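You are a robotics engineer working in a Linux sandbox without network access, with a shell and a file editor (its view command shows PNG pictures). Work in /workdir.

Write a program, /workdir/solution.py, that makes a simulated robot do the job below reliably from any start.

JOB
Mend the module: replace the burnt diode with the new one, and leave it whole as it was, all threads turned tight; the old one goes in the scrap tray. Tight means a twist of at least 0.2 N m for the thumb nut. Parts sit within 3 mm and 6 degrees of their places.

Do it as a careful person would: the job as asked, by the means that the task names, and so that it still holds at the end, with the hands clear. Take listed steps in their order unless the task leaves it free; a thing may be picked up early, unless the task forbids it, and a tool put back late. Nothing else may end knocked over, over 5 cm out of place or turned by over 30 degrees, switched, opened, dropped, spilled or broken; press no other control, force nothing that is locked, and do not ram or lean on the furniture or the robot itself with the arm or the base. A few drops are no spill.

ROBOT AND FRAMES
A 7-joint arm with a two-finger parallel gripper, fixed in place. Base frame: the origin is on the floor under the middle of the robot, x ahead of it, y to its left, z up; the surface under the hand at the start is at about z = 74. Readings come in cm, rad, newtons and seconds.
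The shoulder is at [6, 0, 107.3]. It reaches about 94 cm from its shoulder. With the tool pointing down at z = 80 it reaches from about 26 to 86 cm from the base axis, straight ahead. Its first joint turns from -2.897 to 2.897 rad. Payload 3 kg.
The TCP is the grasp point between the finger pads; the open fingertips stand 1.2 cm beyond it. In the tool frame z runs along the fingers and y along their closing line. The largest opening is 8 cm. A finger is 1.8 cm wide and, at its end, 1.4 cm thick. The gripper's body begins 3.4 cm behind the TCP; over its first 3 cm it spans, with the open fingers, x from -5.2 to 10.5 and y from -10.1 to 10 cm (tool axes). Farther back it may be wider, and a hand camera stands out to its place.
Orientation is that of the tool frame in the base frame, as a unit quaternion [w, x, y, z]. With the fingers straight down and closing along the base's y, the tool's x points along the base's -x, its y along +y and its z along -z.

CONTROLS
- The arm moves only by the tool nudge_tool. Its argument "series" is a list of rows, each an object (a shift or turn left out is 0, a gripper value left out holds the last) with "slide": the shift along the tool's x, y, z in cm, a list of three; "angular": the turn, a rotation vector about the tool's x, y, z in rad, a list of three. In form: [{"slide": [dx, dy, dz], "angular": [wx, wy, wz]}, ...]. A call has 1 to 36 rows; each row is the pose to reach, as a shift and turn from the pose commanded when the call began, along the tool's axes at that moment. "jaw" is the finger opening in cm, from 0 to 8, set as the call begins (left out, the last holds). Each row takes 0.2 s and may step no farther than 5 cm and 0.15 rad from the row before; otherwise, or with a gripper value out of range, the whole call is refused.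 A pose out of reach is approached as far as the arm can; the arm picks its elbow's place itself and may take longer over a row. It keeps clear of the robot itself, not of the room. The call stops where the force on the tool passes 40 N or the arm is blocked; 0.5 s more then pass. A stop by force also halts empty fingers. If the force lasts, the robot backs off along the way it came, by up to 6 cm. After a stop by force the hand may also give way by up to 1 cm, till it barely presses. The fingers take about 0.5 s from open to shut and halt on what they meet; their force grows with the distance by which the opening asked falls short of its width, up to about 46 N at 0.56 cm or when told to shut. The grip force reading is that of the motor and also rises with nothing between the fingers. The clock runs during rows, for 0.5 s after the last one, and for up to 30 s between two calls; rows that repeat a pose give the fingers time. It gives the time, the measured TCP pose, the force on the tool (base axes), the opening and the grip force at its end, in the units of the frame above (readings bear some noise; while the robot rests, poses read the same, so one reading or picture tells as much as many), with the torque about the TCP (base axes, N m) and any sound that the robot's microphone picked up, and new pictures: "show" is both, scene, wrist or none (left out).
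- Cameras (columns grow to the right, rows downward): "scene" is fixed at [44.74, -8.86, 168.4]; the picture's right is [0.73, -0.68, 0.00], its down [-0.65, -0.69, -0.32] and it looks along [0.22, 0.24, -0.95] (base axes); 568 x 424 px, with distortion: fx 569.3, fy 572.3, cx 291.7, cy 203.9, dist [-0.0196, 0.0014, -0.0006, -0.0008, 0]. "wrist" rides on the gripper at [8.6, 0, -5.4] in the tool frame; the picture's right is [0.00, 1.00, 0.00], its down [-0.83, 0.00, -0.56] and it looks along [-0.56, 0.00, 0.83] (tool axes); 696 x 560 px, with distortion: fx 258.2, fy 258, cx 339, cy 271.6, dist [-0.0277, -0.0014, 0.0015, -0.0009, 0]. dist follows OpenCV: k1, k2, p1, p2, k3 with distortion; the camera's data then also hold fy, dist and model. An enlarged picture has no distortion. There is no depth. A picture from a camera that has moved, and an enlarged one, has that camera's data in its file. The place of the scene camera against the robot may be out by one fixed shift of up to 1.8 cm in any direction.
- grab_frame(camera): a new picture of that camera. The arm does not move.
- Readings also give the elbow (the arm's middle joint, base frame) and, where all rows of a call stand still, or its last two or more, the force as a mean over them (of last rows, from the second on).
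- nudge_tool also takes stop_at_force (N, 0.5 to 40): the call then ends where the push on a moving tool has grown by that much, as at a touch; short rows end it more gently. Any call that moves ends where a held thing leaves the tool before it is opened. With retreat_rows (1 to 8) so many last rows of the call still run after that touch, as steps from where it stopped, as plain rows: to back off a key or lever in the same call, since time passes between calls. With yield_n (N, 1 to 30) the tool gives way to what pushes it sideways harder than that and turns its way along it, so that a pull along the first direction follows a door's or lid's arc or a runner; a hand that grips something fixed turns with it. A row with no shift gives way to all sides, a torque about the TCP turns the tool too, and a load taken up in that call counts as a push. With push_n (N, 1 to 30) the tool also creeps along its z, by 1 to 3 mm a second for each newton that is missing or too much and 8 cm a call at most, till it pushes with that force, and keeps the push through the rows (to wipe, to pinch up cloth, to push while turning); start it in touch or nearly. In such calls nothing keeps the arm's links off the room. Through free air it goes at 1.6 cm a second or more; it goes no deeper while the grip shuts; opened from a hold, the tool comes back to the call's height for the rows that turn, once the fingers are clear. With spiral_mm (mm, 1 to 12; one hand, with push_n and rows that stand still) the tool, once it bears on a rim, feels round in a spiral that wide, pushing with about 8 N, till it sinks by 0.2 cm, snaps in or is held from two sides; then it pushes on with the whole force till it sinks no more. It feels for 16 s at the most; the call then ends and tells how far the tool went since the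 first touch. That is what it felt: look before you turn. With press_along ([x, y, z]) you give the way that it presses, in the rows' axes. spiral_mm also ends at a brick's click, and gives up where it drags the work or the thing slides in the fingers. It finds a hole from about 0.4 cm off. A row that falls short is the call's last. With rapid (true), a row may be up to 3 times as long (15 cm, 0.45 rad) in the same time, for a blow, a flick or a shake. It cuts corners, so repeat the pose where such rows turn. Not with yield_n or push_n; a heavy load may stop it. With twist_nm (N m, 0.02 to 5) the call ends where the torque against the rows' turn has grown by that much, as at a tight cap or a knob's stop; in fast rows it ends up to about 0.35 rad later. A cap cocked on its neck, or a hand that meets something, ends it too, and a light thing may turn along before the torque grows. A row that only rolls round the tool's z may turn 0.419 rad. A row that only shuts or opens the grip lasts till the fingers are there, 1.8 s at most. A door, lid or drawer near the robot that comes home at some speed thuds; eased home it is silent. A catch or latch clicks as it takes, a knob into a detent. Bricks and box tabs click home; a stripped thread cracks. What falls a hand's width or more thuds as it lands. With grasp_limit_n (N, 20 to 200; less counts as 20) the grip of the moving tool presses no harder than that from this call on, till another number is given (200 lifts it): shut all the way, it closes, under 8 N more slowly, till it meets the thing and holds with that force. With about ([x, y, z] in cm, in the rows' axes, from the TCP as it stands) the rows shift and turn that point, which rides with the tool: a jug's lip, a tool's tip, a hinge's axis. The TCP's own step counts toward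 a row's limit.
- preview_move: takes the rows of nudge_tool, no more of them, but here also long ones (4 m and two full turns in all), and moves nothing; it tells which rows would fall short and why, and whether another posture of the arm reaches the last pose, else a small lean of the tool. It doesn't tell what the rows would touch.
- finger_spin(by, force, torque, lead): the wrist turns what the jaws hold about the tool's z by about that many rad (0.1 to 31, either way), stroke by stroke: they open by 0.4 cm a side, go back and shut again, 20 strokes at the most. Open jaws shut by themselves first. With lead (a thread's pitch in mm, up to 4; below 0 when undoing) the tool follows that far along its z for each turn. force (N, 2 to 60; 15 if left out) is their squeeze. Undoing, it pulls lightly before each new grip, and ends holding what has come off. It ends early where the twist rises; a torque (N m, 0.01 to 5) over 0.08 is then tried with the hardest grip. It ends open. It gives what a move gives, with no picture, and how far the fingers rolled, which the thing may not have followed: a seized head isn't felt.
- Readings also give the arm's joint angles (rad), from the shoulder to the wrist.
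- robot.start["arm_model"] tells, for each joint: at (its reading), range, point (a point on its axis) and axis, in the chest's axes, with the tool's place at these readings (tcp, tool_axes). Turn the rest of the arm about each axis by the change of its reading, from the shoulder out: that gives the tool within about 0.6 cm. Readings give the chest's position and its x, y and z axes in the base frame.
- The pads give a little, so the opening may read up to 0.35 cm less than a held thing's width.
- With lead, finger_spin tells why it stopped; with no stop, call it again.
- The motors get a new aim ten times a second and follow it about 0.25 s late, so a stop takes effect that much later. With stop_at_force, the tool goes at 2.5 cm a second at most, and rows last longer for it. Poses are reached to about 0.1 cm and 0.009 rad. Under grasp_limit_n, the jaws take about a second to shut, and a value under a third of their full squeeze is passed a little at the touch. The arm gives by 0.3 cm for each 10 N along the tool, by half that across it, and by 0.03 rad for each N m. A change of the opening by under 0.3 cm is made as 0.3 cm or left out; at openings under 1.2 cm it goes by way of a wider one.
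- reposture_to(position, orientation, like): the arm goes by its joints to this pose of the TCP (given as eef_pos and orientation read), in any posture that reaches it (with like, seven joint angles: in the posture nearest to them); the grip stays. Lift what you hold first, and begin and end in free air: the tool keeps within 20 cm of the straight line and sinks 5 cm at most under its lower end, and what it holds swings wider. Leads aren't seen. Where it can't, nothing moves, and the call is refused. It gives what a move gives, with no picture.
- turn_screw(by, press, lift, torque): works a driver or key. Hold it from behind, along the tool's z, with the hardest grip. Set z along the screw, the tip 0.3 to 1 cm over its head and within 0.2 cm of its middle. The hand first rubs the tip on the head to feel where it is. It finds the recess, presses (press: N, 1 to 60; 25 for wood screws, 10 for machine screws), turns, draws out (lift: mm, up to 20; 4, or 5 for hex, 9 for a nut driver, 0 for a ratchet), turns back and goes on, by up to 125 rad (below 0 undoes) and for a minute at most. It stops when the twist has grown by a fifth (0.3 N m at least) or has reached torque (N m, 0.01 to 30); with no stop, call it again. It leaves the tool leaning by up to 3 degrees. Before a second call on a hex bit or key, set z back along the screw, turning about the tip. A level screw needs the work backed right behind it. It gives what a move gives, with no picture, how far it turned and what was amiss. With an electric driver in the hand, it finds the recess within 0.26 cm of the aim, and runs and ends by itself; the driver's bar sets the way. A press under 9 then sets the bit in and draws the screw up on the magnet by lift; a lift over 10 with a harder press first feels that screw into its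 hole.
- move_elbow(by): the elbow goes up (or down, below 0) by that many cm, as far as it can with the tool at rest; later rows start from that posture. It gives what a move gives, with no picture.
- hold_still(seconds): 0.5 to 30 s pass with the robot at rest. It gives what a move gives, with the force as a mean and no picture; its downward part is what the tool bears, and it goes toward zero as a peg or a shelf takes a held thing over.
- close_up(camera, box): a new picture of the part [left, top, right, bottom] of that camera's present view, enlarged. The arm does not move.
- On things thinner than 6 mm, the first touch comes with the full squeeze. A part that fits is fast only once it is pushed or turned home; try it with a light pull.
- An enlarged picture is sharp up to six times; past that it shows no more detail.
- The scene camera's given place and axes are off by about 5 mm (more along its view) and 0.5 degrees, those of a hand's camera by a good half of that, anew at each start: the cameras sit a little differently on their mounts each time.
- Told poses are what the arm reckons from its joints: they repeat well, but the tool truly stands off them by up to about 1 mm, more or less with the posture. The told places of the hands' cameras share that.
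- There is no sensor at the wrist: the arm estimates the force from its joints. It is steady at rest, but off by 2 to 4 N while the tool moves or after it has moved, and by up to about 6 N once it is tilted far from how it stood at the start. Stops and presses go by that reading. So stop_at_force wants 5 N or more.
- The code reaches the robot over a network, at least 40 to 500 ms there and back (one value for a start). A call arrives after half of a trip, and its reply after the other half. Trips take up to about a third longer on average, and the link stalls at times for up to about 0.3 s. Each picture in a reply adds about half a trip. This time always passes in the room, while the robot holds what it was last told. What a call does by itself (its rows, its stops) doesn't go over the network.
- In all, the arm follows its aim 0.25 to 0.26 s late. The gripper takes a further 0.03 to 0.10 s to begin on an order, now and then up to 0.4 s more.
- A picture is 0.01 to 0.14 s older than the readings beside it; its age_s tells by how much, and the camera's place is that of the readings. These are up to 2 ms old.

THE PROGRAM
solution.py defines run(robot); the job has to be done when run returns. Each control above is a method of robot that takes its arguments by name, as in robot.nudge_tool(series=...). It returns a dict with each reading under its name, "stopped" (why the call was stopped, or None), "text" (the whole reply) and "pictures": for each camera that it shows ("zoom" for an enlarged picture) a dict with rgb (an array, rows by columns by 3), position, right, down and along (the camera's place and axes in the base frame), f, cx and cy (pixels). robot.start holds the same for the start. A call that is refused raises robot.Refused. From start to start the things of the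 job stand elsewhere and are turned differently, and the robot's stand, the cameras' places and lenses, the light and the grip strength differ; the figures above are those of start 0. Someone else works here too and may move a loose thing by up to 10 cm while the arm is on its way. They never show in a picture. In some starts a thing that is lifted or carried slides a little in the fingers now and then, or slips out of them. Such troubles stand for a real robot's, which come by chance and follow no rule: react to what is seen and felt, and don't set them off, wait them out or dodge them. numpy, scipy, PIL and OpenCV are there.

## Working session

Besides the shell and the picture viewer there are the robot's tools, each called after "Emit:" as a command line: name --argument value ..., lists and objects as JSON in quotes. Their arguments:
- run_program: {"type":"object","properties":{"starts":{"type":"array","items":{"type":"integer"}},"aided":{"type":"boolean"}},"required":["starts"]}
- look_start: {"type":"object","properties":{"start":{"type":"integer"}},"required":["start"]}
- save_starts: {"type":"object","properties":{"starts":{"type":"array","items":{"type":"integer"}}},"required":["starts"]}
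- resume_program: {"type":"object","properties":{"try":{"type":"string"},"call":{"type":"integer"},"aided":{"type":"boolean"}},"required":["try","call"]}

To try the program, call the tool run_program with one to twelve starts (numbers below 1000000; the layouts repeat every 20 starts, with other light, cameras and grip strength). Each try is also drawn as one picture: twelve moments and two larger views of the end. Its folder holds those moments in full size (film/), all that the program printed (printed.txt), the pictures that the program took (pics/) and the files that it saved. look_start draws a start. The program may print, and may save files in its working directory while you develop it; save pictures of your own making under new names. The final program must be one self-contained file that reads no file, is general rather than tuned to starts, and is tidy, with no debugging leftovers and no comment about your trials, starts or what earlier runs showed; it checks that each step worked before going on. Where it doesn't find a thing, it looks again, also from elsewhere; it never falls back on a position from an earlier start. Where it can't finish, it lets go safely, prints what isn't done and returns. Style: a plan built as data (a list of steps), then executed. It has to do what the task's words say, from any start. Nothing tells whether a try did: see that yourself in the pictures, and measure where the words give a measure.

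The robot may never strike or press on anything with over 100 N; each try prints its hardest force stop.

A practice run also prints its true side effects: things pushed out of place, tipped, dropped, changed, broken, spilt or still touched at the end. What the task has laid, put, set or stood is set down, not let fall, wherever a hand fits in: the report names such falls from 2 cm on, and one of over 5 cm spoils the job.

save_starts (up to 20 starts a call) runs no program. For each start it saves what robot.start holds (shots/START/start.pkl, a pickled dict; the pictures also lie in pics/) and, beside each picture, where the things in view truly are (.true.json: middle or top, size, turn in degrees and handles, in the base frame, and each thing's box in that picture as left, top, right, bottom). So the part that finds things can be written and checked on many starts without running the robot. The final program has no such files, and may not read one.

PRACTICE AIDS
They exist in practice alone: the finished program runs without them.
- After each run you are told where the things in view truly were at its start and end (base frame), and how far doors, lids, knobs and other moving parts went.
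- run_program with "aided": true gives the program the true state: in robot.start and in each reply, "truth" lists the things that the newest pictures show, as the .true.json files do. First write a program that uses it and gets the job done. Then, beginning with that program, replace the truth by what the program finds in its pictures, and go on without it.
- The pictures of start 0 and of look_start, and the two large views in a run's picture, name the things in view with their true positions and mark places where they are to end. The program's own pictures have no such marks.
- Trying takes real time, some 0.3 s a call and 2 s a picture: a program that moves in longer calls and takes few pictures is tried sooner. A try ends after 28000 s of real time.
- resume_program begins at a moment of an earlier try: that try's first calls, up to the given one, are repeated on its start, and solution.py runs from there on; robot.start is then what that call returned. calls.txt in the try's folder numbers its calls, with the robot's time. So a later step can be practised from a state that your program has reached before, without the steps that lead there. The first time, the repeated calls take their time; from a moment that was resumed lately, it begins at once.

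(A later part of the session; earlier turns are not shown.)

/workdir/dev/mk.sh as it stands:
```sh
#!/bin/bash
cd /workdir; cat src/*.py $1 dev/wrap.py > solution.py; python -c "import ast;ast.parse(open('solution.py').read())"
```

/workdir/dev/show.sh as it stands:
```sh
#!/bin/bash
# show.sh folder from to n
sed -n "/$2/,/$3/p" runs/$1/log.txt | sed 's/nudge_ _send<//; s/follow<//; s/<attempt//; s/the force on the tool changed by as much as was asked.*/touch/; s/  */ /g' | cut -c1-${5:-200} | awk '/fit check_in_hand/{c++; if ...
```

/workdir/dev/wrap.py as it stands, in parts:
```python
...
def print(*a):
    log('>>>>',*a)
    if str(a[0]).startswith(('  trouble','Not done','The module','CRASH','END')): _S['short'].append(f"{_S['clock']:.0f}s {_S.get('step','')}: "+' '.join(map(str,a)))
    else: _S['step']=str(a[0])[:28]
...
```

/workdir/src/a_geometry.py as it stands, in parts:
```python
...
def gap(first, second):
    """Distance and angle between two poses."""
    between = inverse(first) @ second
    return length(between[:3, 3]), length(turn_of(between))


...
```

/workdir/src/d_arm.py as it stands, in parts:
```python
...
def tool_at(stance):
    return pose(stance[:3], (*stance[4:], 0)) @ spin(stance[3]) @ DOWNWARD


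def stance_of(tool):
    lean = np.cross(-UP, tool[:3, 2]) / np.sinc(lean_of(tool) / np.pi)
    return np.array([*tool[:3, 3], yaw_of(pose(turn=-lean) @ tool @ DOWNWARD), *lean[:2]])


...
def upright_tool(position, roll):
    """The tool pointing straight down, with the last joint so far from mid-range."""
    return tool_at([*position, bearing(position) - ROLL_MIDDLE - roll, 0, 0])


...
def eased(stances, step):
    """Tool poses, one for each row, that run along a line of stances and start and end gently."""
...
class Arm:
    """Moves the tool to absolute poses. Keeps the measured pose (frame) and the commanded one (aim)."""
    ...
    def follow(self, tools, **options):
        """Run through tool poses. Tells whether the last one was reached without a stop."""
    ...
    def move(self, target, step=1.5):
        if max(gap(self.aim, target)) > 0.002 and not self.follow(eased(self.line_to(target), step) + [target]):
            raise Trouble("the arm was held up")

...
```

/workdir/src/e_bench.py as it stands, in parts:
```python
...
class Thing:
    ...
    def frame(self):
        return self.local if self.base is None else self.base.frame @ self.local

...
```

```bash
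cd /workdir && grep -l "left the tool\|slipped" runs/*/log.txt; for f in $(grep -l "left the tool\|slipped" runs/*/log.txt); do echo "== $f"; grep -B5 -A1 -m2 "left the tool" $f | cut -c1-220; done; ls runs/016_start32; cat runs/016_start32/printed.txt | tail -20
```

```text
runs/009_start12/log.txt
runs/012_start6/log.txt
runs/016_start25/log.txt
runs/016_start32/log.txt
== runs/009_start12/log.txt
[ 303.5 #115]      nudge_ _send<follow<settle 2 {} [62.2  25.01 78.98] F [-1.7, -0.1, 1.9] w 6.86 0.1 q7 -0.976
[ 304.8 #116]      nudge_ _send<follow<settle 2 {} [62.11 24.98 78.98] F [-1.2, -0.5, 1.7] w 6.86 0.1 q7 -0.984
[ 306.7 #117]      nudge_ _send<set_jaw<grip 2 {'jaw': 0} [62.1  24.97 78.97] F [-1.0, -0.1, 1.3] w 5.54 49.4 q7 -0.984
[ 306.7 #117]   put lid grip<pick<put_aside hand [ 62.09  24.98  76.17  -0.     0.38 -90.65] err [-0.01  0.08 -0.03] yaw 0.4 tilt 0
[ 309.8 #118]      nudge_ _send<follow<move 11 {} [62.11 24.96 84.3 ] F [0.1, -1.3, 0.0] w 5.54 48.8 q7 -1.007
[ 313.8 #119]      nudge_ _send<follow<travel 14 {} [79.99 15.69 79.66] F [-1.2, -0.7, 0.9] w 1.21 0.1 q7 -1.255 stopped in row 14: the held thing left the tool; the commanded pose is now the measured one
[ 313.8 #119] >>>>   trouble: the arm was held up on its way
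== runs/012_start6/log.txt
== runs/016_start25/log.txt
[ 516.0 #229]      nudge_ _send<follow<travel 2 {'jaw': np.float64(3.92)} [46.08 52.4  80.22] F [1.3, 1.7, 1.9] w 3.88 0.1 q7 -1.206
[ 517.2 #230]      nudge_ _send<follow<move 2 {} [46.09 52.39 80.21] F [1.5, 1.7, 2.2] w 3.88 0.0 q7 -1.206
[ 520.5 #231]      nudge_ _send<follow<feel 13 {'stop_at_force': 6.0} [46.16 52.41 76.23] F [0.7, 0.8, 1.0] w 3.88 0.1 q7 -1.189
[ 521.8 #232]      nudge_ _send<set_jaw<seize 2 {'jaw': 0} [46.17 52.43 76.22] F [2.5, 0.5, 1.9] w 2.59 50.4 q7 -1.201
[ 521.8 #232]   put second nut seize<pick<bring hand [  46.15   52.44   74.6    -0.3    -0.1  -123.24] err [-0.05  0.14  0.05] yaw 174.8 tilt 0
[ 523.9 #233]      nudge_ _send<follow<move 7 {} [46.17 52.41 78.25] F [0.5, -0.5, 0.0] w 0.0 38.2 q7 -1.211 stopped in row 7: the held thing left the tool; the commanded pose is now the measured one
[ 523.9 #233] >>>>   trouble: it slipped out of the fingers
== runs/016_start32/log.txt
[ 260.2 #108]      nudge_ _send<follow<move 2 {} [61.85 24.82 83.17] F [-0.1, 0.3, -2.2] w 4.25 0.0 q7 -0.927
[ 263.4 #109]      nudge_ _send<follow<feel 13 {'stop_at_force': 6.0} [61.83 24.83 79.16] F [0.8, -1.2, -1.3] w 4.25 0.1 q7 -0.902
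[ 264.6 #110]      nudge_ _send<set_jaw<seize 2 {'jaw': 0} [61.83 24.83 79.17] F [0.5, -1.3, -1.3] w 2.93 37.1 q7 -0.901
[ 264.6 #110]   put heat sink seize<pick<put_aside hand [ 61.84  24.79  77.8    0.13  -0.26 -90.97] err [ 0.03 -0.01  0.  ] yaw 0.0 tilt 1
[ 267.1 #111]      nudge_ _send<follow<move 10 {} [61.82 24.78 82.8 ] F [0.2, 1.2, -2.4] w 2.93 36.8 q7 -0.925
[ 270.2 #112]      nudge_ _send<follow<travel 16 {} [57.26  7.43 79.58] F [-0.7, 0.3, -1.4] w 0.0 28.7 q7 -0.182 stopped in row 11: the held thing left the tool; the commanded pose is now the measured one
[ 270.2 #112] >>>>   trouble: it slipped out of the fingers
calls.pkl
calls.txt
film
film.png
log.txt
pics
printed.txt
solution.py
270s take off the heat sink:   trouble: it slipped out of the fingers
314s take off the heat sink:   trouble: the arm was held up on its way
318s take off the heat sink:   trouble: the arm was held up on its way
345s take off the heat sink:   trouble: the arm was held up on its way
347s take off the heat sink:   trouble: the arm was held up
351s take off the heat sink: Not done: take off the heat sink; look at the diodes; put the burnt diode in the scrap tray; plug in the new diode; put the heat sink back; put the lid back; screw the second thumb nut on tight; screw the first thumb nut on tight
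352s take off the heat sink:   trouble: the arm was held up on its way
352s take off the heat sink: END cpu 11s
```

```bash
cd /workdir && cat > dev/e8.py <<'E'

def run(robot):
    arm=Arm(robot); p=arm.frame[:3,3].copy(); p[2]=84
    for sign in (1,-1):
        arm.move(upright_tool(p,0.0)); 
        st=stance_of(arm.aim); 
        done=0
        for r in (2.3,2.6,2.8,3.0,3.2,3.4,3.6,3.9):
            a,b=st.copy(),st.copy(); a[3]-=sign*done; b[3]-=sign*r
            ok=arm.follow(eased(np.array([a,b]),1.5)); done=r
            rep=_S['calls'][-1][2]
            _S['short'].append(f"{sign*r} {ok} real {arm.roll:.2f} gap {np.round(gap(tool_at(b),arm.frame),3)} q {np.round(rep['joint angles'],2)} {rep['stopped']}")
            if not ok: break
        a=stance_of(arm.aim); b=a.copy(); b[3]+=sign*done; arm.follow(eased(np.array([a,b]),1.5))
E
dev/mk.sh dev/e8.py; grep -n "travel" runs/016_start25/log.txt | sed -n 8,12p | cut -c1-200
```

```text
40:[  37.4 #24]      nudge_ _send<follow<travel 8 {'jaw': 8.0} [24.04 76.19 85.01] F [0.3, 1.6, 2.3] w 8.01 0.1 q7 0.876
41:[  41.2 #26]      nudge_ _send<follow<travel 14 {'jaw': 8.0} [36.   72.96 85.03] F [-0.8, 1.0, 0.6] w 8.01 0.0 q7 -0.757
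51:[  45.0 #28]      nudge_ _send<follow<travel 9 {'jaw': 8.0} [37.72 57.83 86.03] F [-0.3, 1.0, 2.2] w 8.01 0.1 q7 -0.99
54:[  50.7 #30]      nudge_ _send<follow<travel 22 {'jaw': 3.92} [33.68 60.64 84.97] F [0.4, 0.4, 0.7] w 3.95 0.0 q7 1.728
55:[  51.8 #31]      nudge_ _send<follow<travel 2 {'jaw': 3.92} [33.55 60.64 84.99] F [0.1, 1.1, 0.3] w 3.95 0.1 q7 1.768
```

Emit:
resume_program --try "016_start27" --call 146

```text
start 27: the program ran to its end; ended at 376 s after 22 calls; force stops 0; side effects: none; picture: runs/017_start27/film.png
truly, at the start (base frame, cm): upturned module middle [61.2, 19.4, 77.1], turned -92.0 degrees; diode box lid middle [61.2, 19.4, 77.8], turned -92.0 degrees; diode middle [78.2, 51.6, 75.3], turned -159.0 degrees; thumb nut middle [61.3, 24.4, 80.1], turned -92.0 degrees; thumb nut middle [61.0, 14.4, 80.1], turned -92.0 degrees; scrap tray top [63.8, -7.2, 74.4], turned -90.0 degrees; scrap tray middle [63.8, -7.2, 75.4], turned -90.0 degrees
truly, at the end (base frame, cm): upturned module middle [61.0, 19.4, 77.1], turned -92.0 degrees; heat sink middle [44.6, 19.7, 74.6], turned -92.0 degrees; diode box lid middle [57.1, 46.5, 75.6], turned -92.0 degrees; diode middle [61.1, 22.1, 76.5], turned -92.0 degrees; diode middle [78.2, 51.6, 75.3], turned -159.0 degrees; diode middle [60.9, 16.7, 76.5], turned -92.0 degrees; thumb nut middle [55.3, 31.4, 75.3], turned -20.0 degrees; thumb nut middle [59.3, 8.9, 75.3], turned 17.0 degrees; burnt diode middle [63.1, -6.4, 75.0], turned -135.0 degrees; scrap tray top [63.9, -7.2, 74.4], turned -90.0 degrees; diode holder middle [65.8, 42.8, 74.8], turned -90.0 degrees; leaflet middle [88.2, 18.0, 87.3], turned -84.0 degrees; scrap tray middle [63.9, -7.2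, 75.4], turned -90.0 degrees
2.3 True real 2.25 gap [0.03 0.01] q [ 0.44  0.46 -0.09  2.09  0.08  0.6   1.47] None
2.6 True real 2.52 gap [0.07 0.01] q [ 0.49  0.46 -0.15  2.09  0.13  0.6   1.73] None
2.8 True real 2.70 gap [0.09 0.01] q [ 0.52  0.47 -0.18  2.09  0.16  0.6   1.91] None
3.0 True real 2.86 gap [0.05 0.01] q [ 0.61  0.47 -0.26  2.09  0.22  0.6   2.07] None
3.2 True real 2.85 gap [0.05 0.01] q [ 0.95  0.56 -0.61  2.07  0.52  0.66  2.07] None
3.4 True real 2.86 gap [0.06 0.01] q [ 1.24  0.74 -0.94  2.04  0.86  0.81  2.07] None
3.6 True real 2.86 gap [0.12 0.01] q [ 1.51  1.25 -1.35  1.99  1.36  1.24  2.07] None
3.9 False real 2.86 gap [0.26 0.27] q [ 1.56  1.7  -1.58  1.99  1.69  1.64  2.08] None
-2.3 True real -2.86 gap [0.08 0.01] q [ 1.26  0.75 -0.95  2.04  0.87  0.81 -3.65] None
-2.6 True real -2.85 gap [0.04 0.01] q [ 0.81  0.51 -0.46  2.09  0.38  0.62 -3.64] None
-2.8 True real -2.86 gap [0.05 0.01] q [ 0.44  0.46 -0.1   2.1   0.09  0.59 -3.64] None
-3.0 True real -2.85 gap [0.04 0.01] q [ 0.07  0.47  0.26  2.09 -0.22  0.6  -3.63] None
-3.2 True real -2.85 gap [0.05 0.01] q [-0.27  0.55  0.61  2.08 -0.52  0.66 -3.64] None
-3.4 True real -2.86 gap [0.06 0.01] q [-0.57  0.74  0.93  2.04 -0.85  0.8  -3.64] None
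-3.6 True real -2.86 gap [0.13 0.01] q [-0.83  1.24  1.34  1.99 -1.35  1.23 -3.64] None
-3.9 False real -2.86 gap [0.09 0.27] q [-0.88  1.52  1.49  1.99 -1.56  1.48 -3.65] None
376s : END cpu 1s
```

```bash
cd /workdir && grep -n "finger\b\|finger_\|trouble" runs/016_start24/log.txt | cut -c1-330 | head -20; for s in 25 26 27 29 30 35 36 38 39 48; do grep -h "finger " runs/016_start$s/log.txt | grep "'by': -" | sed 's/finger spin_fingers<unscrew<take_off_nut//; s/{.*}//' | cut -c1-200; done
```

```text
73:[ 176.2 #48]      finger spin_fingers<unscrew<take_off_nut 0 {'by': -15, 'force': 30, 'lead': -1.0} [32.82 61.88 81.86] F [-0.7, -0.4, -1.2] w 4.09 0.1 q7 -3.243 fingers rolled: -14.678 strokes: 8
74:[ 243.5 #49]      finger spin_fingers<unscrew<take_off_nut 0 {'by': -15, 'force': 30, 'lead': -1.0} [32.83 61.77 82.3 ] F [-1.7, -1.0, -1.2] w 3.98 0.1 q7 -3.368 fingers rolled: -12.758 strokes: 6
75:[ 295.8 #50]      finger spin_fingers<unscrew<take_off_nut 0 {'by': -15, 'force': 30, 'lead': -1.0} [32.77 61.72 83.13] F [-0.6, -0.6, -1.2] w 2.49 27.3 q7 -3.349 fingers rolled: -9.442 strokes: 5 stopped: it has come off its thread and is still held
84:[ 308.9 #55] >>>>   trouble: the first nut has turned in the fingers
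95:[ 318.4 #60] >>>>   trouble: the first nut has turned in the fingers
137:[ 422.4 #94]      finger spin_fingers<unscrew<take_off_nut 0 {'by': -15, 'force': 30, 'lead': -1.0} [40.07 54.88 82.05] F [-0.5, -1.0, -1.0] w 2.6 26.2 q7 -3.365 fingers rolled: -5.411 strokes: 2 stopped: it has come off its thread and is still held
389:[ 796.0 #260]      finger spin_fingers<run_down<screw_on 0 {'by': 12, 'force': 50, 'lead': 1.0, 'torque': 0.4} [39.52 54.96 80.98] F [0.3, -1.0, -0.6] w 4.0 0.0 q7 -1.494 fingers rolled: 1.92 strokes: 3 stopped: the twist at the wrist rose to the torque asked for
444:[ 938.7 #305]      finger spin_fingers<run_down<screw_on 0 {'by': 12, 'force': 50, 'lead': 1.0, 'torque': 0.4} [32.11 61.84 80.66] F [-0.5, -0.8, -1.1] w 4.03 0.0 q7 -0.834 fingers rolled: 2.74 strokes: 3 stopped: the twist at the wrist rose to the torque asked for
[ 124.6 #50]       0  [33.61 60.66 82.1 ] F [1.0, 1.3, 0.5] w 2.52 30.0 q7 -3.306 fingers rolled: -5.411 strokes: 2 stopped: it has come off its thread and is still held
[ 228.5 #82]       0  [41.99 55.21 82.07] F [0.4, 0.4, -0.4] w 2.62 29.5 q7 -3.323 fingers rolled: -5.411 strokes: 2 stopped: it has come off its thread and is still held
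[ 167.8 #49]       0  [39.48 60.96 82.29] F [1.1, -1.3, 0.5] w 2.58 25.8 q7 -2.651 fingers rolled: -14.992 strokes: 8 stopped: it has come off its thread and is still held
[ 262.8 #80]       0  [46.38 53.48 82.13] F [1.9, -0.3, 0.1] w 2.6 26.1 q7 -3.405 fingers rolled: -5.411 strokes: 2 stopped: it has come off its thread and is still held
[ 112.5 #50]       0  [61.21 24.39 82.1 ] F [-0.4, 0.2, -2.0] w 2.6 28.7 q7 -3.375 fingers rolled: -5.411 strokes: 2 stopped: it has come off its thread and is still held
[ 206.7 #80]       0  [60.84 14.41 82.05] F [0.4, 1.4, -1.6] w 2.63 26.1 q7 -3.372 fingers rolled: -5.411 strokes: 2 stopped: it has come off its thread and is still held
[ 115.2 #50]       0  [37.89 50.57 82.01] F [-0.8, -0.9, -1.6] w 2.59 26.2 q7 -3.321 fingers rolled: -5.411 strokes: 2 stopped: it has come off its thread and is still held
[ 210.1 #82]       0  [45.48 44.08 82.1 ] F [-0.8, 0.7, -1.0] w 2.63 25.5 q7 -3.323 fingers rolled: -5.411 strokes: 2 stopped: it has come off its thread and is still held
[ 128.9 #49]       0  [68.11 23.34 82.07] F [0.0, 0.6, -1.2] w 2.52 27.8 q7 -3.356 fingers rolled: -5.236 strokes: 2 stopped: it has come off its thread and is still held
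[ 234.8 #81]       0  [68.54 13.44 82.  ] F [-2.1, -1.2, -2.7] w 2.6 28.8 q7 -3.445 fingers rolled: -5.411 strokes: 2 stopped: it has come off its thread and is still held
[ 120.2 #50]       0  [33.5  60.42 82.1 ] F [-0.5, 0.4, -1.1] w 2.6 26.9 q7 -3.381 fingers rolled: -5.411 strokes: 2 stopped: it has come off its thread and is still held
[ 217.6 #81]       0  [39.99 52.78 82.03] F [-0.2, -0.3, -1.7] w 2.53 27.0 q7 -3.339 fingers rolled: -5.411 strokes: 2 stopped: it has come off its thread and is still held
[ 116.6 #50]       0  [38.12 59.53 82.11] F [-1.1, -1.3, -1.8] w 2.51 28.6 q7 -3.414 fingers rolled: -5.411 strokes: 2 stopped: it has come off its thread and is still held
[ 215.5 #82]       0  [45.77 53.14 82.1 ] F [-1.5, -0.9, -2.7] w 2.59 28.5 q7 -3.393 fingers rolled: -5.411 strokes: 2 stopped: it has come off its thread and is still held
[ 126.8 #50]       0  [29.   48.15 82.07] F [0.3, 1.2, -0.8] w 2.6 28.4 q7 -3.368 fingers rolled: -5.411 strokes: 2 stopped: it has come off its thread and is still held
[ 226.3 #80]       0  [35.45 40.45 82.05] F [-0.2, 0.3, 0.2] w 2.62 28.2 q7 -3.267 fingers rolled: -5.411 strokes: 2 stopped: it has come off its thread and is still held
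[ 136.8 #50]       0  [30.48 70.23 82.08] F [0.3, 0.4, -1.1] w 2.61 28.7 q7 -3.367 fingers rolled: -5.236 strokes: 2 stopped: it has come off its thread and is still held
[ 241.5 #81]       0  [37.29 62.9  82.07] F [-0.5, 0.5, -2.0] w 2.63 29.9 q7 -3.29 fingers rolled: -5.236 strokes: 2 stopped: it has come off its thread and is still held
[ 123.6 #50]       0  [28.13 53.34 82.07] F [-0.2, 1.5, 0.1] w 2.62 29.0 q7 -3.313 fingers rolled: -5.411 strokes: 2 stopped: it has come off its thread and is still held
[ 222.5 #81]       0  [34.38 45.43 82.03] F [0.2, 0.3, 0.7] w 2.54 28.8 q7 -3.246 fingers rolled: -5.411 strokes: 2 stopped: it has come off its thread and is still held
```

```bash
cd /workdir && python - <<'E'
import pickle
C=pickle.load(open('runs/016_start24/calls.pkl','rb'))
for i,(n,kw,r) in enumerate(C[:100]):
    if n=='finger_spin': print(i,kw,r['eef_pos'],r['text'].split('chest axes')[-1].split('\n',1)[1][:700],'\n')
E
sed -n '/#27[5-9]\]\|#28[0-9]\]/p' runs/016_start35/log.txt | cut -c1-250
```

```text
48 {'by': -15, 'force': 30, 'lead': -1.0} [32.82, 61.88, 81.86] fingers rolled: -14.678
strokes: 8 

49 {'by': -15, 'force': 30, 'lead': -1.0} [32.83, 61.77, 82.3] fingers rolled: -12.758
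strokes: 6 

50 {'by': -15, 'force': 30, 'lead': -1.0} [32.77, 61.72, 83.13] fingers rolled: -9.442
strokes: 5
stopped: it has come off its thread and is still held 

94 {'by': -15, 'force': 30, 'lead': -1.0} [40.07, 54.88, 82.05] fingers rolled: -5.411
strokes: 2
stopped: it has come off its thread and is still held 

[ 655.2 #275]      nudge_ _send<stroke<run_down 13 {'jaw': 2.3} [33.24 60.8  80.8 ] F [1.1, 0.7, -0.7] w 2.53 19.6 q7 1.518
[ 658.6 #276]      nudge_ _send<stroke<run_down 13 {'jaw': 3.92} [33.16 60.92 80.87] F [-1.4, 0.0, 0.2] w 3.93 0.0 q7 -2.623
[ 662.4 #277]      nudge_ _send<stroke<run_down 13 {'jaw': 2.3} [33.19 60.85 80.78] F [-0.3, -0.4, -0.2] w 2.53 18.7 q7 1.515
[ 665.8 #278]      nudge_ _send<stroke<run_down 13 {'jaw': 3.92} [33.13 60.93 80.73] F [-0.8, 0.1, -1.0] w 3.93 0.1 q7 -2.621
[ 669.2 #279]      nudge_ _send<stroke<run_down 13 {'jaw': 2.3} [33.2  60.88 80.65] F [-1.8, -1.6, -0.6] w 2.6 21.8 q7 1.534
[ 672.7 #280]      nudge_ _send<stroke<run_down 13 {'jaw': 3.92} [33.18 60.95 80.75] F [-1.9, 0.6, -0.1] w 3.89 0.0 q7 -2.621
[ 676.1 #281]      nudge_ _send<stroke<run_down 13 {'jaw': 2.3} [33.17 60.9  80.59] F [-2.0, 0.8, 0.4] w 2.65 22.5 q7 1.522
[ 679.6 #282]      nudge_ _send<stroke<run_down 13 {'jaw': 3.92} [33.19 60.94 80.6 ] F [-1.2, 0.3, 1.2] w 3.93 0.1 q7 -2.623
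[ 683.3 #283]      nudge_ _send<stroke<run_down 13 {'jaw': 2.3} [33.23 60.86 80.59] F [0.6, -0.3, -0.6] w 2.53 20.3 q7 1.539
[ 684.2 #284]      nudge_ _send<stroke<run_down 13 {'jaw': 3.92} [33.24 60.81 80.59] F [-1.5, -1.2, -0.7] w 3.15 0.0 q7 1.538 stopped in row 1: the force on the tool passed its limit at 40 N (the readings are from after the stop); the c
[ 689.1 #285]      nudge_ _send<follow<move 21 {} [33.48 60.87 80.85] F [-0.8, -1.4, 0.2] w 3.04 0.1 q7 -0.944
[ 692.7 #286]      nudge_ _send<follow<move 15 {} [33.52 61.04 81.11] F [-3.9, 3.3, -0.5] w 3.06 1.8 q7 -2.616
[ 696.2 #287]      nudge_ _send<stroke<run_down 13 {'jaw': 2.3} [33.66 60.98 80.97] F [-1.6, 1.0, 0.0] w 2.53 20.6 q7 1.522
[ 699.6 #288]      nudge_ _send<stroke<run_down 13 {'jaw': 3.92} [33.61 60.98 81.04] F [-0.6, 1.1, -0.1] w 3.93 0.0 q7 -2.615
[ 700.7 #289]      nudge_ _send<follow<move 2 {} [33.63 60.97 81.03] F [-1.4, 1.1, 0.4] w 3.93 0.0 q7 -2.613
```

View /workdir/runs/016_start32/film.png

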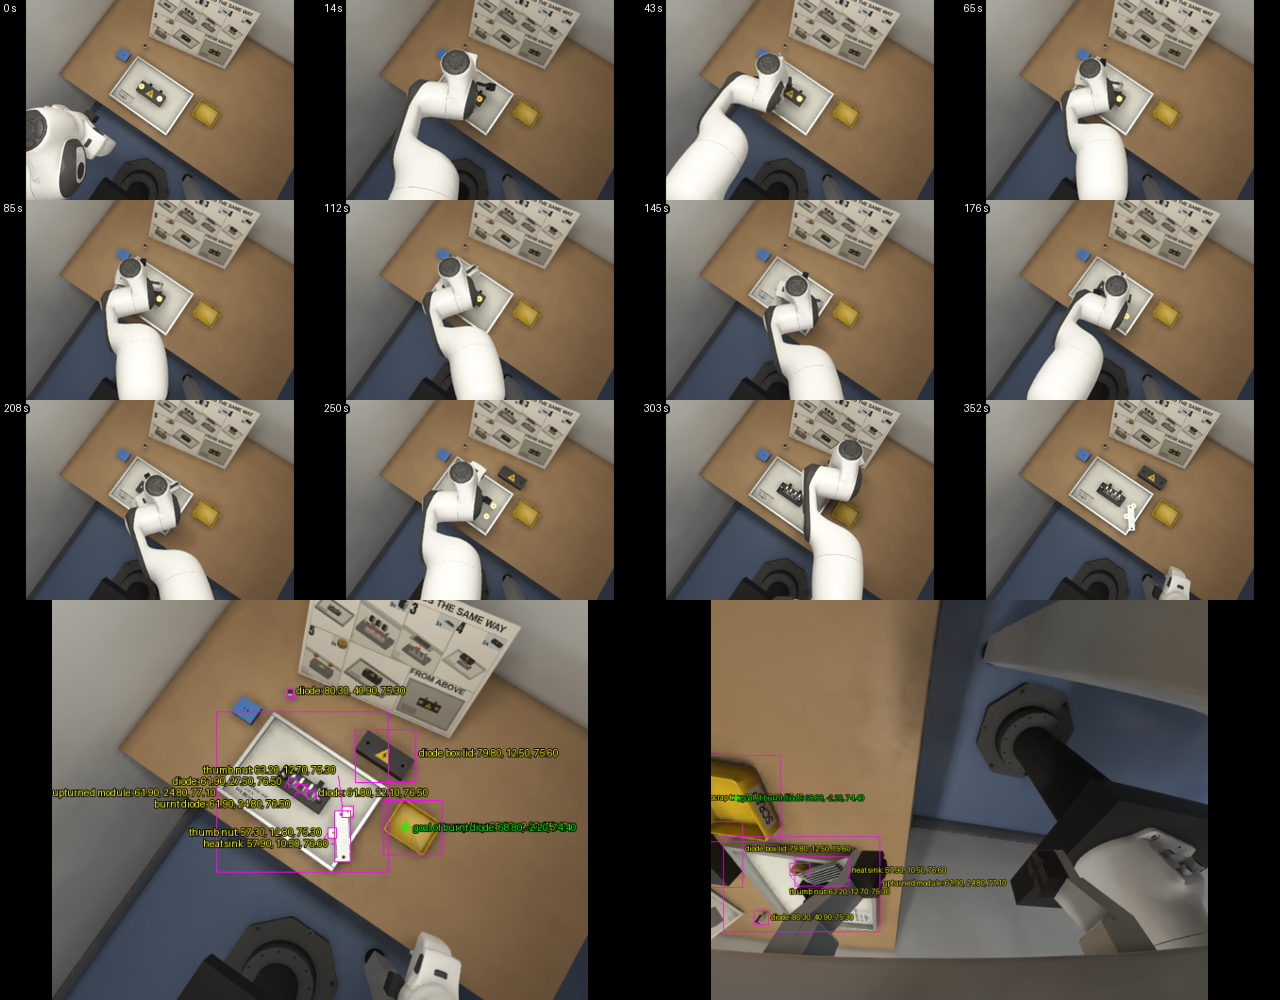

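```bash
cd /workdir && dev/show.sh 016_start32 "slipped out" "END" 200 170 | grep -v "colours\|fit " | head -50; python - <<'E'
import pickle,json,numpy as np
for s in range(20):
    d=pickle.load(open(f'/workdir/shots/{s}/start.pkl','rb')); p=d['pictures']['scene']
    tr={t['name']:t for t in json.load(open(f'/workdir/shots/{s}/pics/000_scene.true.json'))['things'] if 'centre' in t}
    m=tr['upturned module']; a=np.radians(m['yaw']); R=np.array([[np.cos(a),np.sin(a)],[-np.sin(a),np.cos(a)]])
    L=lambda q:np.round(R@(np.array(q[:2])-m['centre'][:2]),0)
    print(s,m['yaw'],'base',L([0,0]),'cam',L(p['position']),p['position'][2],'hand',L(d['eef_pos']),d['eef_pos'][2],'diode',L(tr['diode']['centre']))
E
```

```text
[ 270.2 #112] >>>> trouble: it slipped out of the fingers
[ 270.2 #112] put heat sink recover<carry_out [ 57.23 7.41 78.21 0. -0.32 -156.68] err [-0.67 -3.09 2.21] yaw -13.7 tilt 2
[ 271.3 #113] set_jaw<let_go 2 {'jaw': 1.3} [57.3 7.45 79.58] F [-0.4, -0.2, -2.0] w 1.3 0.0 q7 -0.182
[ 273.5 #114] move 8 {} [57.22 7.41 83.56] F [1.2, 0.8, -1.9] w 1.3 0.1 q7 -0.199
[ 276.8 #115] travel 13 {'jaw': 8.0} [57.21 7.41 92.06] F [0.8, 0.5, -0.2] w 7.94 0.1 q7 0.511
[ 280.3 #119] travel 11 {'jaw': 8.0} [77.97 11.9 86.83] F [1.1, -1.4, -0.4] w 7.94 0.1 q7 0.609
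[ 283.9 #121] travel 14 {'jaw': 8.0} [78.01 11.91 86.82] F [-0.5, 0.9, -1.6] w 7.94 0.0 q7 -0.77
[ 288.3 #123] travel 18 {'jaw': 8.0} [44.45 -6.76 83.57] F [0.5, -0.4, -1.0] w 7.94 0.1 q7 -3.074
[ 291.6 #125] travel 13 {'jaw': 8.0} [ 41.98 -16.37 83.58] F [0.4, 1.0, -0.4] w 7.94 0.1 q7 -2.066
[ 295.1 #127] travel 13 {'jaw': 8.0} [57.17 7.47 92.01] F [-0.6, -0.4, -1.2] w 7.94 0.0 q7 -1.052
[ 299.3 #130] travel 16 {'jaw': 8.0} [78.15 11.85 86.76] F [0.3, -1.8, -1.9] w 7.94 0.0 q7 0.717
[ 302.9 #132] travel 14 {'jaw': 8.0} [78.13 11.81 86.87] F [-1.9, 1.1, -0.5] w 7.94 0.0 q7 -0.66
[ 308.4 #135] travel 22 {'jaw': 8.0} [27.5 32.16 90.83] F [0.0, -1.2, -1.2] w 7.94 0.0 q7 -2.37
[ 310.6 #136] travel 8 {'jaw': 8.0} [13.04 37.98 92. ] F [1.2, 1.1, -0.6] w 7.94 0.1 q7 -2.763
[ 313.6 #141] travel 25 {'jaw': 8.0} [ 2.16 27.33 90. ] F [0.5, 0.1, -0.4] w 7.94 0.0 q7 -2.81
[ 313.6 #141] >>>> trouble: the arm was held up on its way
[ 314.5 #142] set_jaw<let_go 2 {'jaw': 8} [ 2.17 27.34 90. ] F [0.6, 0.3, -0.5] w 7.94 0.1 q7 -2.81
[ 316.7 #143] move 8 {} [ 2.16 27.34 94. ] F [0.5, -0.3, -0.5] w 7.94 0.1 q7 -2.838
[ 318.1 #144] travel 22 {'jaw': 8.0} [ 5.44 26.2 93.91] F [-1.1, 1.2, -2.2] w 7.94 0.1 q7 -2.55
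[ 318.1 #144] >>>> trouble: the arm was held up on its way
[ 319.1 #145] set_jaw<let_go 2 {'jaw': 8} [ 5.43 26.17 93.89] F [-0.7, 0.8, -2.2] w 7.94 0.0 q7 -2.548
[ 321.3 #146] move 8 {} [ 5.34 26.18 97.89] F [1.7, 0.9, -1.2] w 7.94 0.1 q7 -2.562
[ 326.3 #147] travel 22 {'jaw': 8.0} [34.02 15.78 94.61] F [0.7, 1.6, -2.7] w 7.94 0.0 q7 -0.681
[ 330.7 #148] travel 19 {'jaw': 8.0} [57.12 7.32 92.02] F [-0.3, -2.4, -2.3] w 7.94 0.1 q7 1.018
[ 334.2 #152] travel 11 {'jaw': 8.0} [78. 11.84 86.77] F [0.0, -2.7, 0.4] w 7.94 0.0 q7 0.993
[ 337.7 #154] travel 14 {'jaw': 8.0} [78.08 11.88 86.82] F [0.0, -0.8, 0.3] w 7.94 0.0 q7 -0.456
[ 342.2 #156] travel 18 {'jaw': 8.0} [44.1 -7.46 83.69] F [-0.6, -0.2, -1.1] w 7.94 0.1 q7 -2.349
[ 345.2 #158] travel 13 {'jaw': 8.0} [ 41.84 -15.46 83.74] F [0.3, 0.1, -1.7] w 7.94 0.0 q7 -1.379 hardest press of base, trunk or arm so far: 33 N stopped in row 12: the
[ 345.2 #158] >>>> trouble: the arm was held up on its way
[ 346.2 #159] set_jaw<let_go 2 {'jaw': 8} [ 41.84 -15.46 83.73] F [0.4, 0.1, -1.6] w 7.94 0.0 q7 -1.379 hardest press of base, trunk or arm so far: 33 N
[ 347.4 #160] move 8 {} [ 41.79 -15.6 84.42] F [0.4, 1.3, -1.6] w 7.94 0.0 q7 -1.389 hardest press of base, trunk or arm so far: 33 N stopped in row 4: the arm was blocke
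[ 347.4 #160] >>>> trouble: the arm was held up
[ 348.4 #161] set_jaw<let_go 2 {'jaw': 8} [ 41.79 -15.59 84.41] F [0.4, 1.3, -1.6] w 7.94 0.1 q7 -1.389 hardest press of base, trunk or arm so far: 33 N
[ 350.6 #162] move 8 {} [ 41.77 -15.57 88.31] F [-0.9, 0.9, -2.8] w 7.94 0.0 q7 -1.445 hardest press of base, trunk or arm so far: 33 N
[ 350.6 #162] >>>> Not done: take off the heat sink; look at the diodes; put the burnt diode in the scrap tray; plug in the new diode; put the heat sink back; put the lid
[ 351.9 #163] travel 10 {'jaw': 8.0} [ 41. -14.86 89.04] F [1.3, 1.7, -4.3] w 7.94 0.0 q7 -1.442 hardest press of base, trunk or arm so far: 33 N stopped in row 4: the fo
[ 351.9 #163] >>>> trouble: the arm was held up on its way
[ 351.9 #163] mounting [-0.3 -0.16 0.27 -0.26 0.16 -0.08] {'scene': array([199.86, 190. , 175.02], dtype=float32), 'wrist': array([198. , 193. , 187.5])}
[ 351.9 #163] >>>> END cpu 11s
0 -84.0 base [  3. -64.] cam [ 17. -20.] 168.4 hand [ 25. -21.] 98.56 diode [-30.  11.]
1 -43.0 base [ 16. -66.] cam [ -3. -36.] 172.75 hand [-11. -37.] 98.56 diode [-26. -19.]
2 -49.0 base [ 18. -64.] cam [-13. -25.] 169.68 hand [-12. -38.] 99.38 diode [-25.  -4.]
3 -45.0 base [  3. -58.] cam [ 11. -17.] 167.4 hand [ 28. -11.] 100.83 diode [-27.  14.]
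4 -45.0 base [ 16. -67.] cam [ 19. -20.] 177.26 hand [-19. -37.] 108.1 diode [-29.   7.]
5 -33.0 base [ -0. -69.] cam [-22. -27.] 169.78 hand [-25. -36.] 104.84 diode [-19.  16.]
6 -47.0 base [ 13. -71.] cam [  4. -24.] 178.67 hand [-16. -46.] 103.58 diode [-30.   2.]
7 -92.0 base [ 22. -60.] cam [ -1. -36.] 168.72 hand [-11. -24.] 101.15 diode [-33.  16.]
8 -52.0 base [ 20. -55.] cam [-20. -29.] 196.85 hand [ 6. -1.] 107.54 diode [-11.  17.]
9 -41.0 base [ -0. -63.] cam [-13. -27.] 168.96 hand [ 18. -16.] 103.75 diode [-21.   0.]
10 -88.0 base [ 16. -69.] cam [ 13. -23.] 168.97 hand [-23. -29.] 100.6 diode [-28.  11.]
11 -47.0 base [ 25. -54.] cam [ -7. -18.] 169.78 hand [ -2. -23.] 101.36 diode [-20.  -4.]
12 -91.0 base [ 26. -62.] cam [12. -9.] 166.71 hand [ 13. -25.] 106.62 diode [-17.  18.]
13 -48.0 base [ 13. -59.] cam [ -6. -27.] 169.76 hand [13. -5.] 99.77 diode [-30.   4.]
14 -44.0 base [ 23. -69.] cam [ -7. -18.] 167.23 hand [ 30. -21.] 105.3 diode [-22.  -7.]
15 -50.0 base [ 20. -65.] cam [ 14. -24.] 167.76 hand [ 37. -13.] 102.73 diode [-27.   6.]
16 -40.0 base [  4. -70.] cam [ 46. -44.] 141.72 hand [-11. -24.] 102.42 diode [-29.   8.]
17 -44.0 base [ 18. -71.] cam [ -7. -22.] 171.11 hand [ 33. -25.] 100.16 diode [-26.  -5.]
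18 -51.0 base [ 14. -53.] cam [ 13. -13.] 172.75 hand [-16. -18.] 105.51 diode [-29.  21.]
19 -47.0 base [ 26. -70.] cam [  5. -22.] 171.02 hand [ 22. -22.] 106.1 diode [-23.  -4.]
```

```bash
cd /workdir && python - <<'E'
import pickle,glob,numpy as np
C=pickle.load(open('runs/016_start32/calls.pkl','rb'))
for i in (111,123,125,135,136,141,144,147,148,156,158,160,163):
    n,kw,r=C[i]; print(i,r['eef_pos'],r['elbow'],r['joint angles'],(r['stopped'] or '')[:150])
for run in sorted(glob.glob('runs/016*')):
    C=pickle.load(open(run+'/calls.pkl','rb')); e=np.array([r['elbow']+r['joint angles'] for n,kw,r in C if 'elbow' in r])
    print(run[-7:],'elbow z',e[:,2].min(),e[:,2].max(),'q3',e[:,5].min(),e[:,5].max(), 'start q3',e[0,5])
E
```

```text
111 [61.82, 24.78, 82.8] [29.41, 4.6, 129.59] [0.075, 0.576, 0.347, 1.976, -0.321, 0.641, -0.925] 
123 [44.45, -6.76, 83.57] [15.8, -4.51, 138.11] [-0.983, 0.103, 0.759, 2.749, -0.229, 0.328, -3.074] 
125 [41.98, -16.37, 83.58] [15.11, -5.98, 138.09] [-0.958, 0.094, 0.499, 2.738, -0.126, 0.323, -2.066] 
135 [27.5, 32.16, 90.83] [20.08, -6.6, 135.99] [-0.969, 0.506, 1.84, 2.71, -0.771, 0.737, -2.37] 
136 [13.04, 37.98, 92.0] [22.2, -1.62, 135.61] [-0.599, 0.548, 1.887, 2.707, -0.778, 0.787, -2.763] 
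141 [2.16, 27.33, 90.0] [25.6, -6.7, 132.51] [-0.679, 0.791, 2.101, 3.033, -0.958, 0.845, -2.81] 
144 [5.44, 26.2, 93.91] [30.01, -13.4, 124.78] [-0.768, 1.124, 2.122, 3.033, -0.981, 1.18, -2.55] 
147 [34.02, 15.78, 94.61] [13.78, -26.29, 125.0] [-1.564, 1.079, 1.958, 2.836, -1.052, 1.215, -0.681] 
148 [57.12, 7.32, 92.02] [20.5, -13.9, 133.0] [-1.175, 0.56, 1.333, 2.285, -0.749, 0.866, 1.018] 
156 [44.1, -7.46, 83.69] [6.58, -28.21, 123.72] [-1.841, 0.988, 1.429, 2.637, -1.377, 0.998, -2.349] 
158 [41.84, -15.46, 83.74] [1.91, -26.28, 126.31] [-2.035, 0.887, 1.412, 2.637, -1.319, 0.906, -1.379] stopped in row 12: the arm was blocked (hand on something outside); the commanded pose is now the measured one
160 [41.79, -15.6, 84.42] [1.48, -26.01, 126.51] [-2.056, 0.883, 1.44, 2.642, -1.299, 0.915, -1.389] stopped in row 4: the arm was blocked; the commanded pose is now the measured one
163 [41.0, -14.86, 89.04] [-1.49, -24.7, 127.3] [-2.189, 0.901, 1.637, 2.667, -1.115, 1.018, -1.442] stopped in row 4: the force on the tool passed its limit at 40 N (the readings are from after the stop); the commanded pose is now the measured one
start24 elbow z 108.39 139.19 q3 -0.387 0.942 start q3 0.007
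start25 elbow z 107.5 138.59 q3 0.117 1.267 start q3 1.223
start26 elbow z 110.29 139.28 q3 -0.138 0.894 start q3 0.003
start27 elbow z 102.1 139.99 q3 -0.173 0.881 start q3 0.003
start29 elbow z 122.8 139.6 q3 -0.056 0.962 start q3 0.003
start30 elbow z 106.69 139.7 q3 -0.422 0.777 start q3 0.0
start32 elbow z 114.41 139.89 q3 -0.407 2.243 start q3 0.0
start35 elbow z 107.2 139.8 q3 -0.059 0.956 start q3 0.019
start36 elbow z 109.3 139.91 q3 -0.052 0.909 start q3 0.019
start38 elbow z 107.5 139.62 q3 -0.295 1.037 start q3 0.059
start39 elbow z 108.7 139.2 q3 -0.122 0.852 start q3 0.387
start48 elbow z 113.59 139.6 q3 -0.103 1.049 start q3 0.494
```

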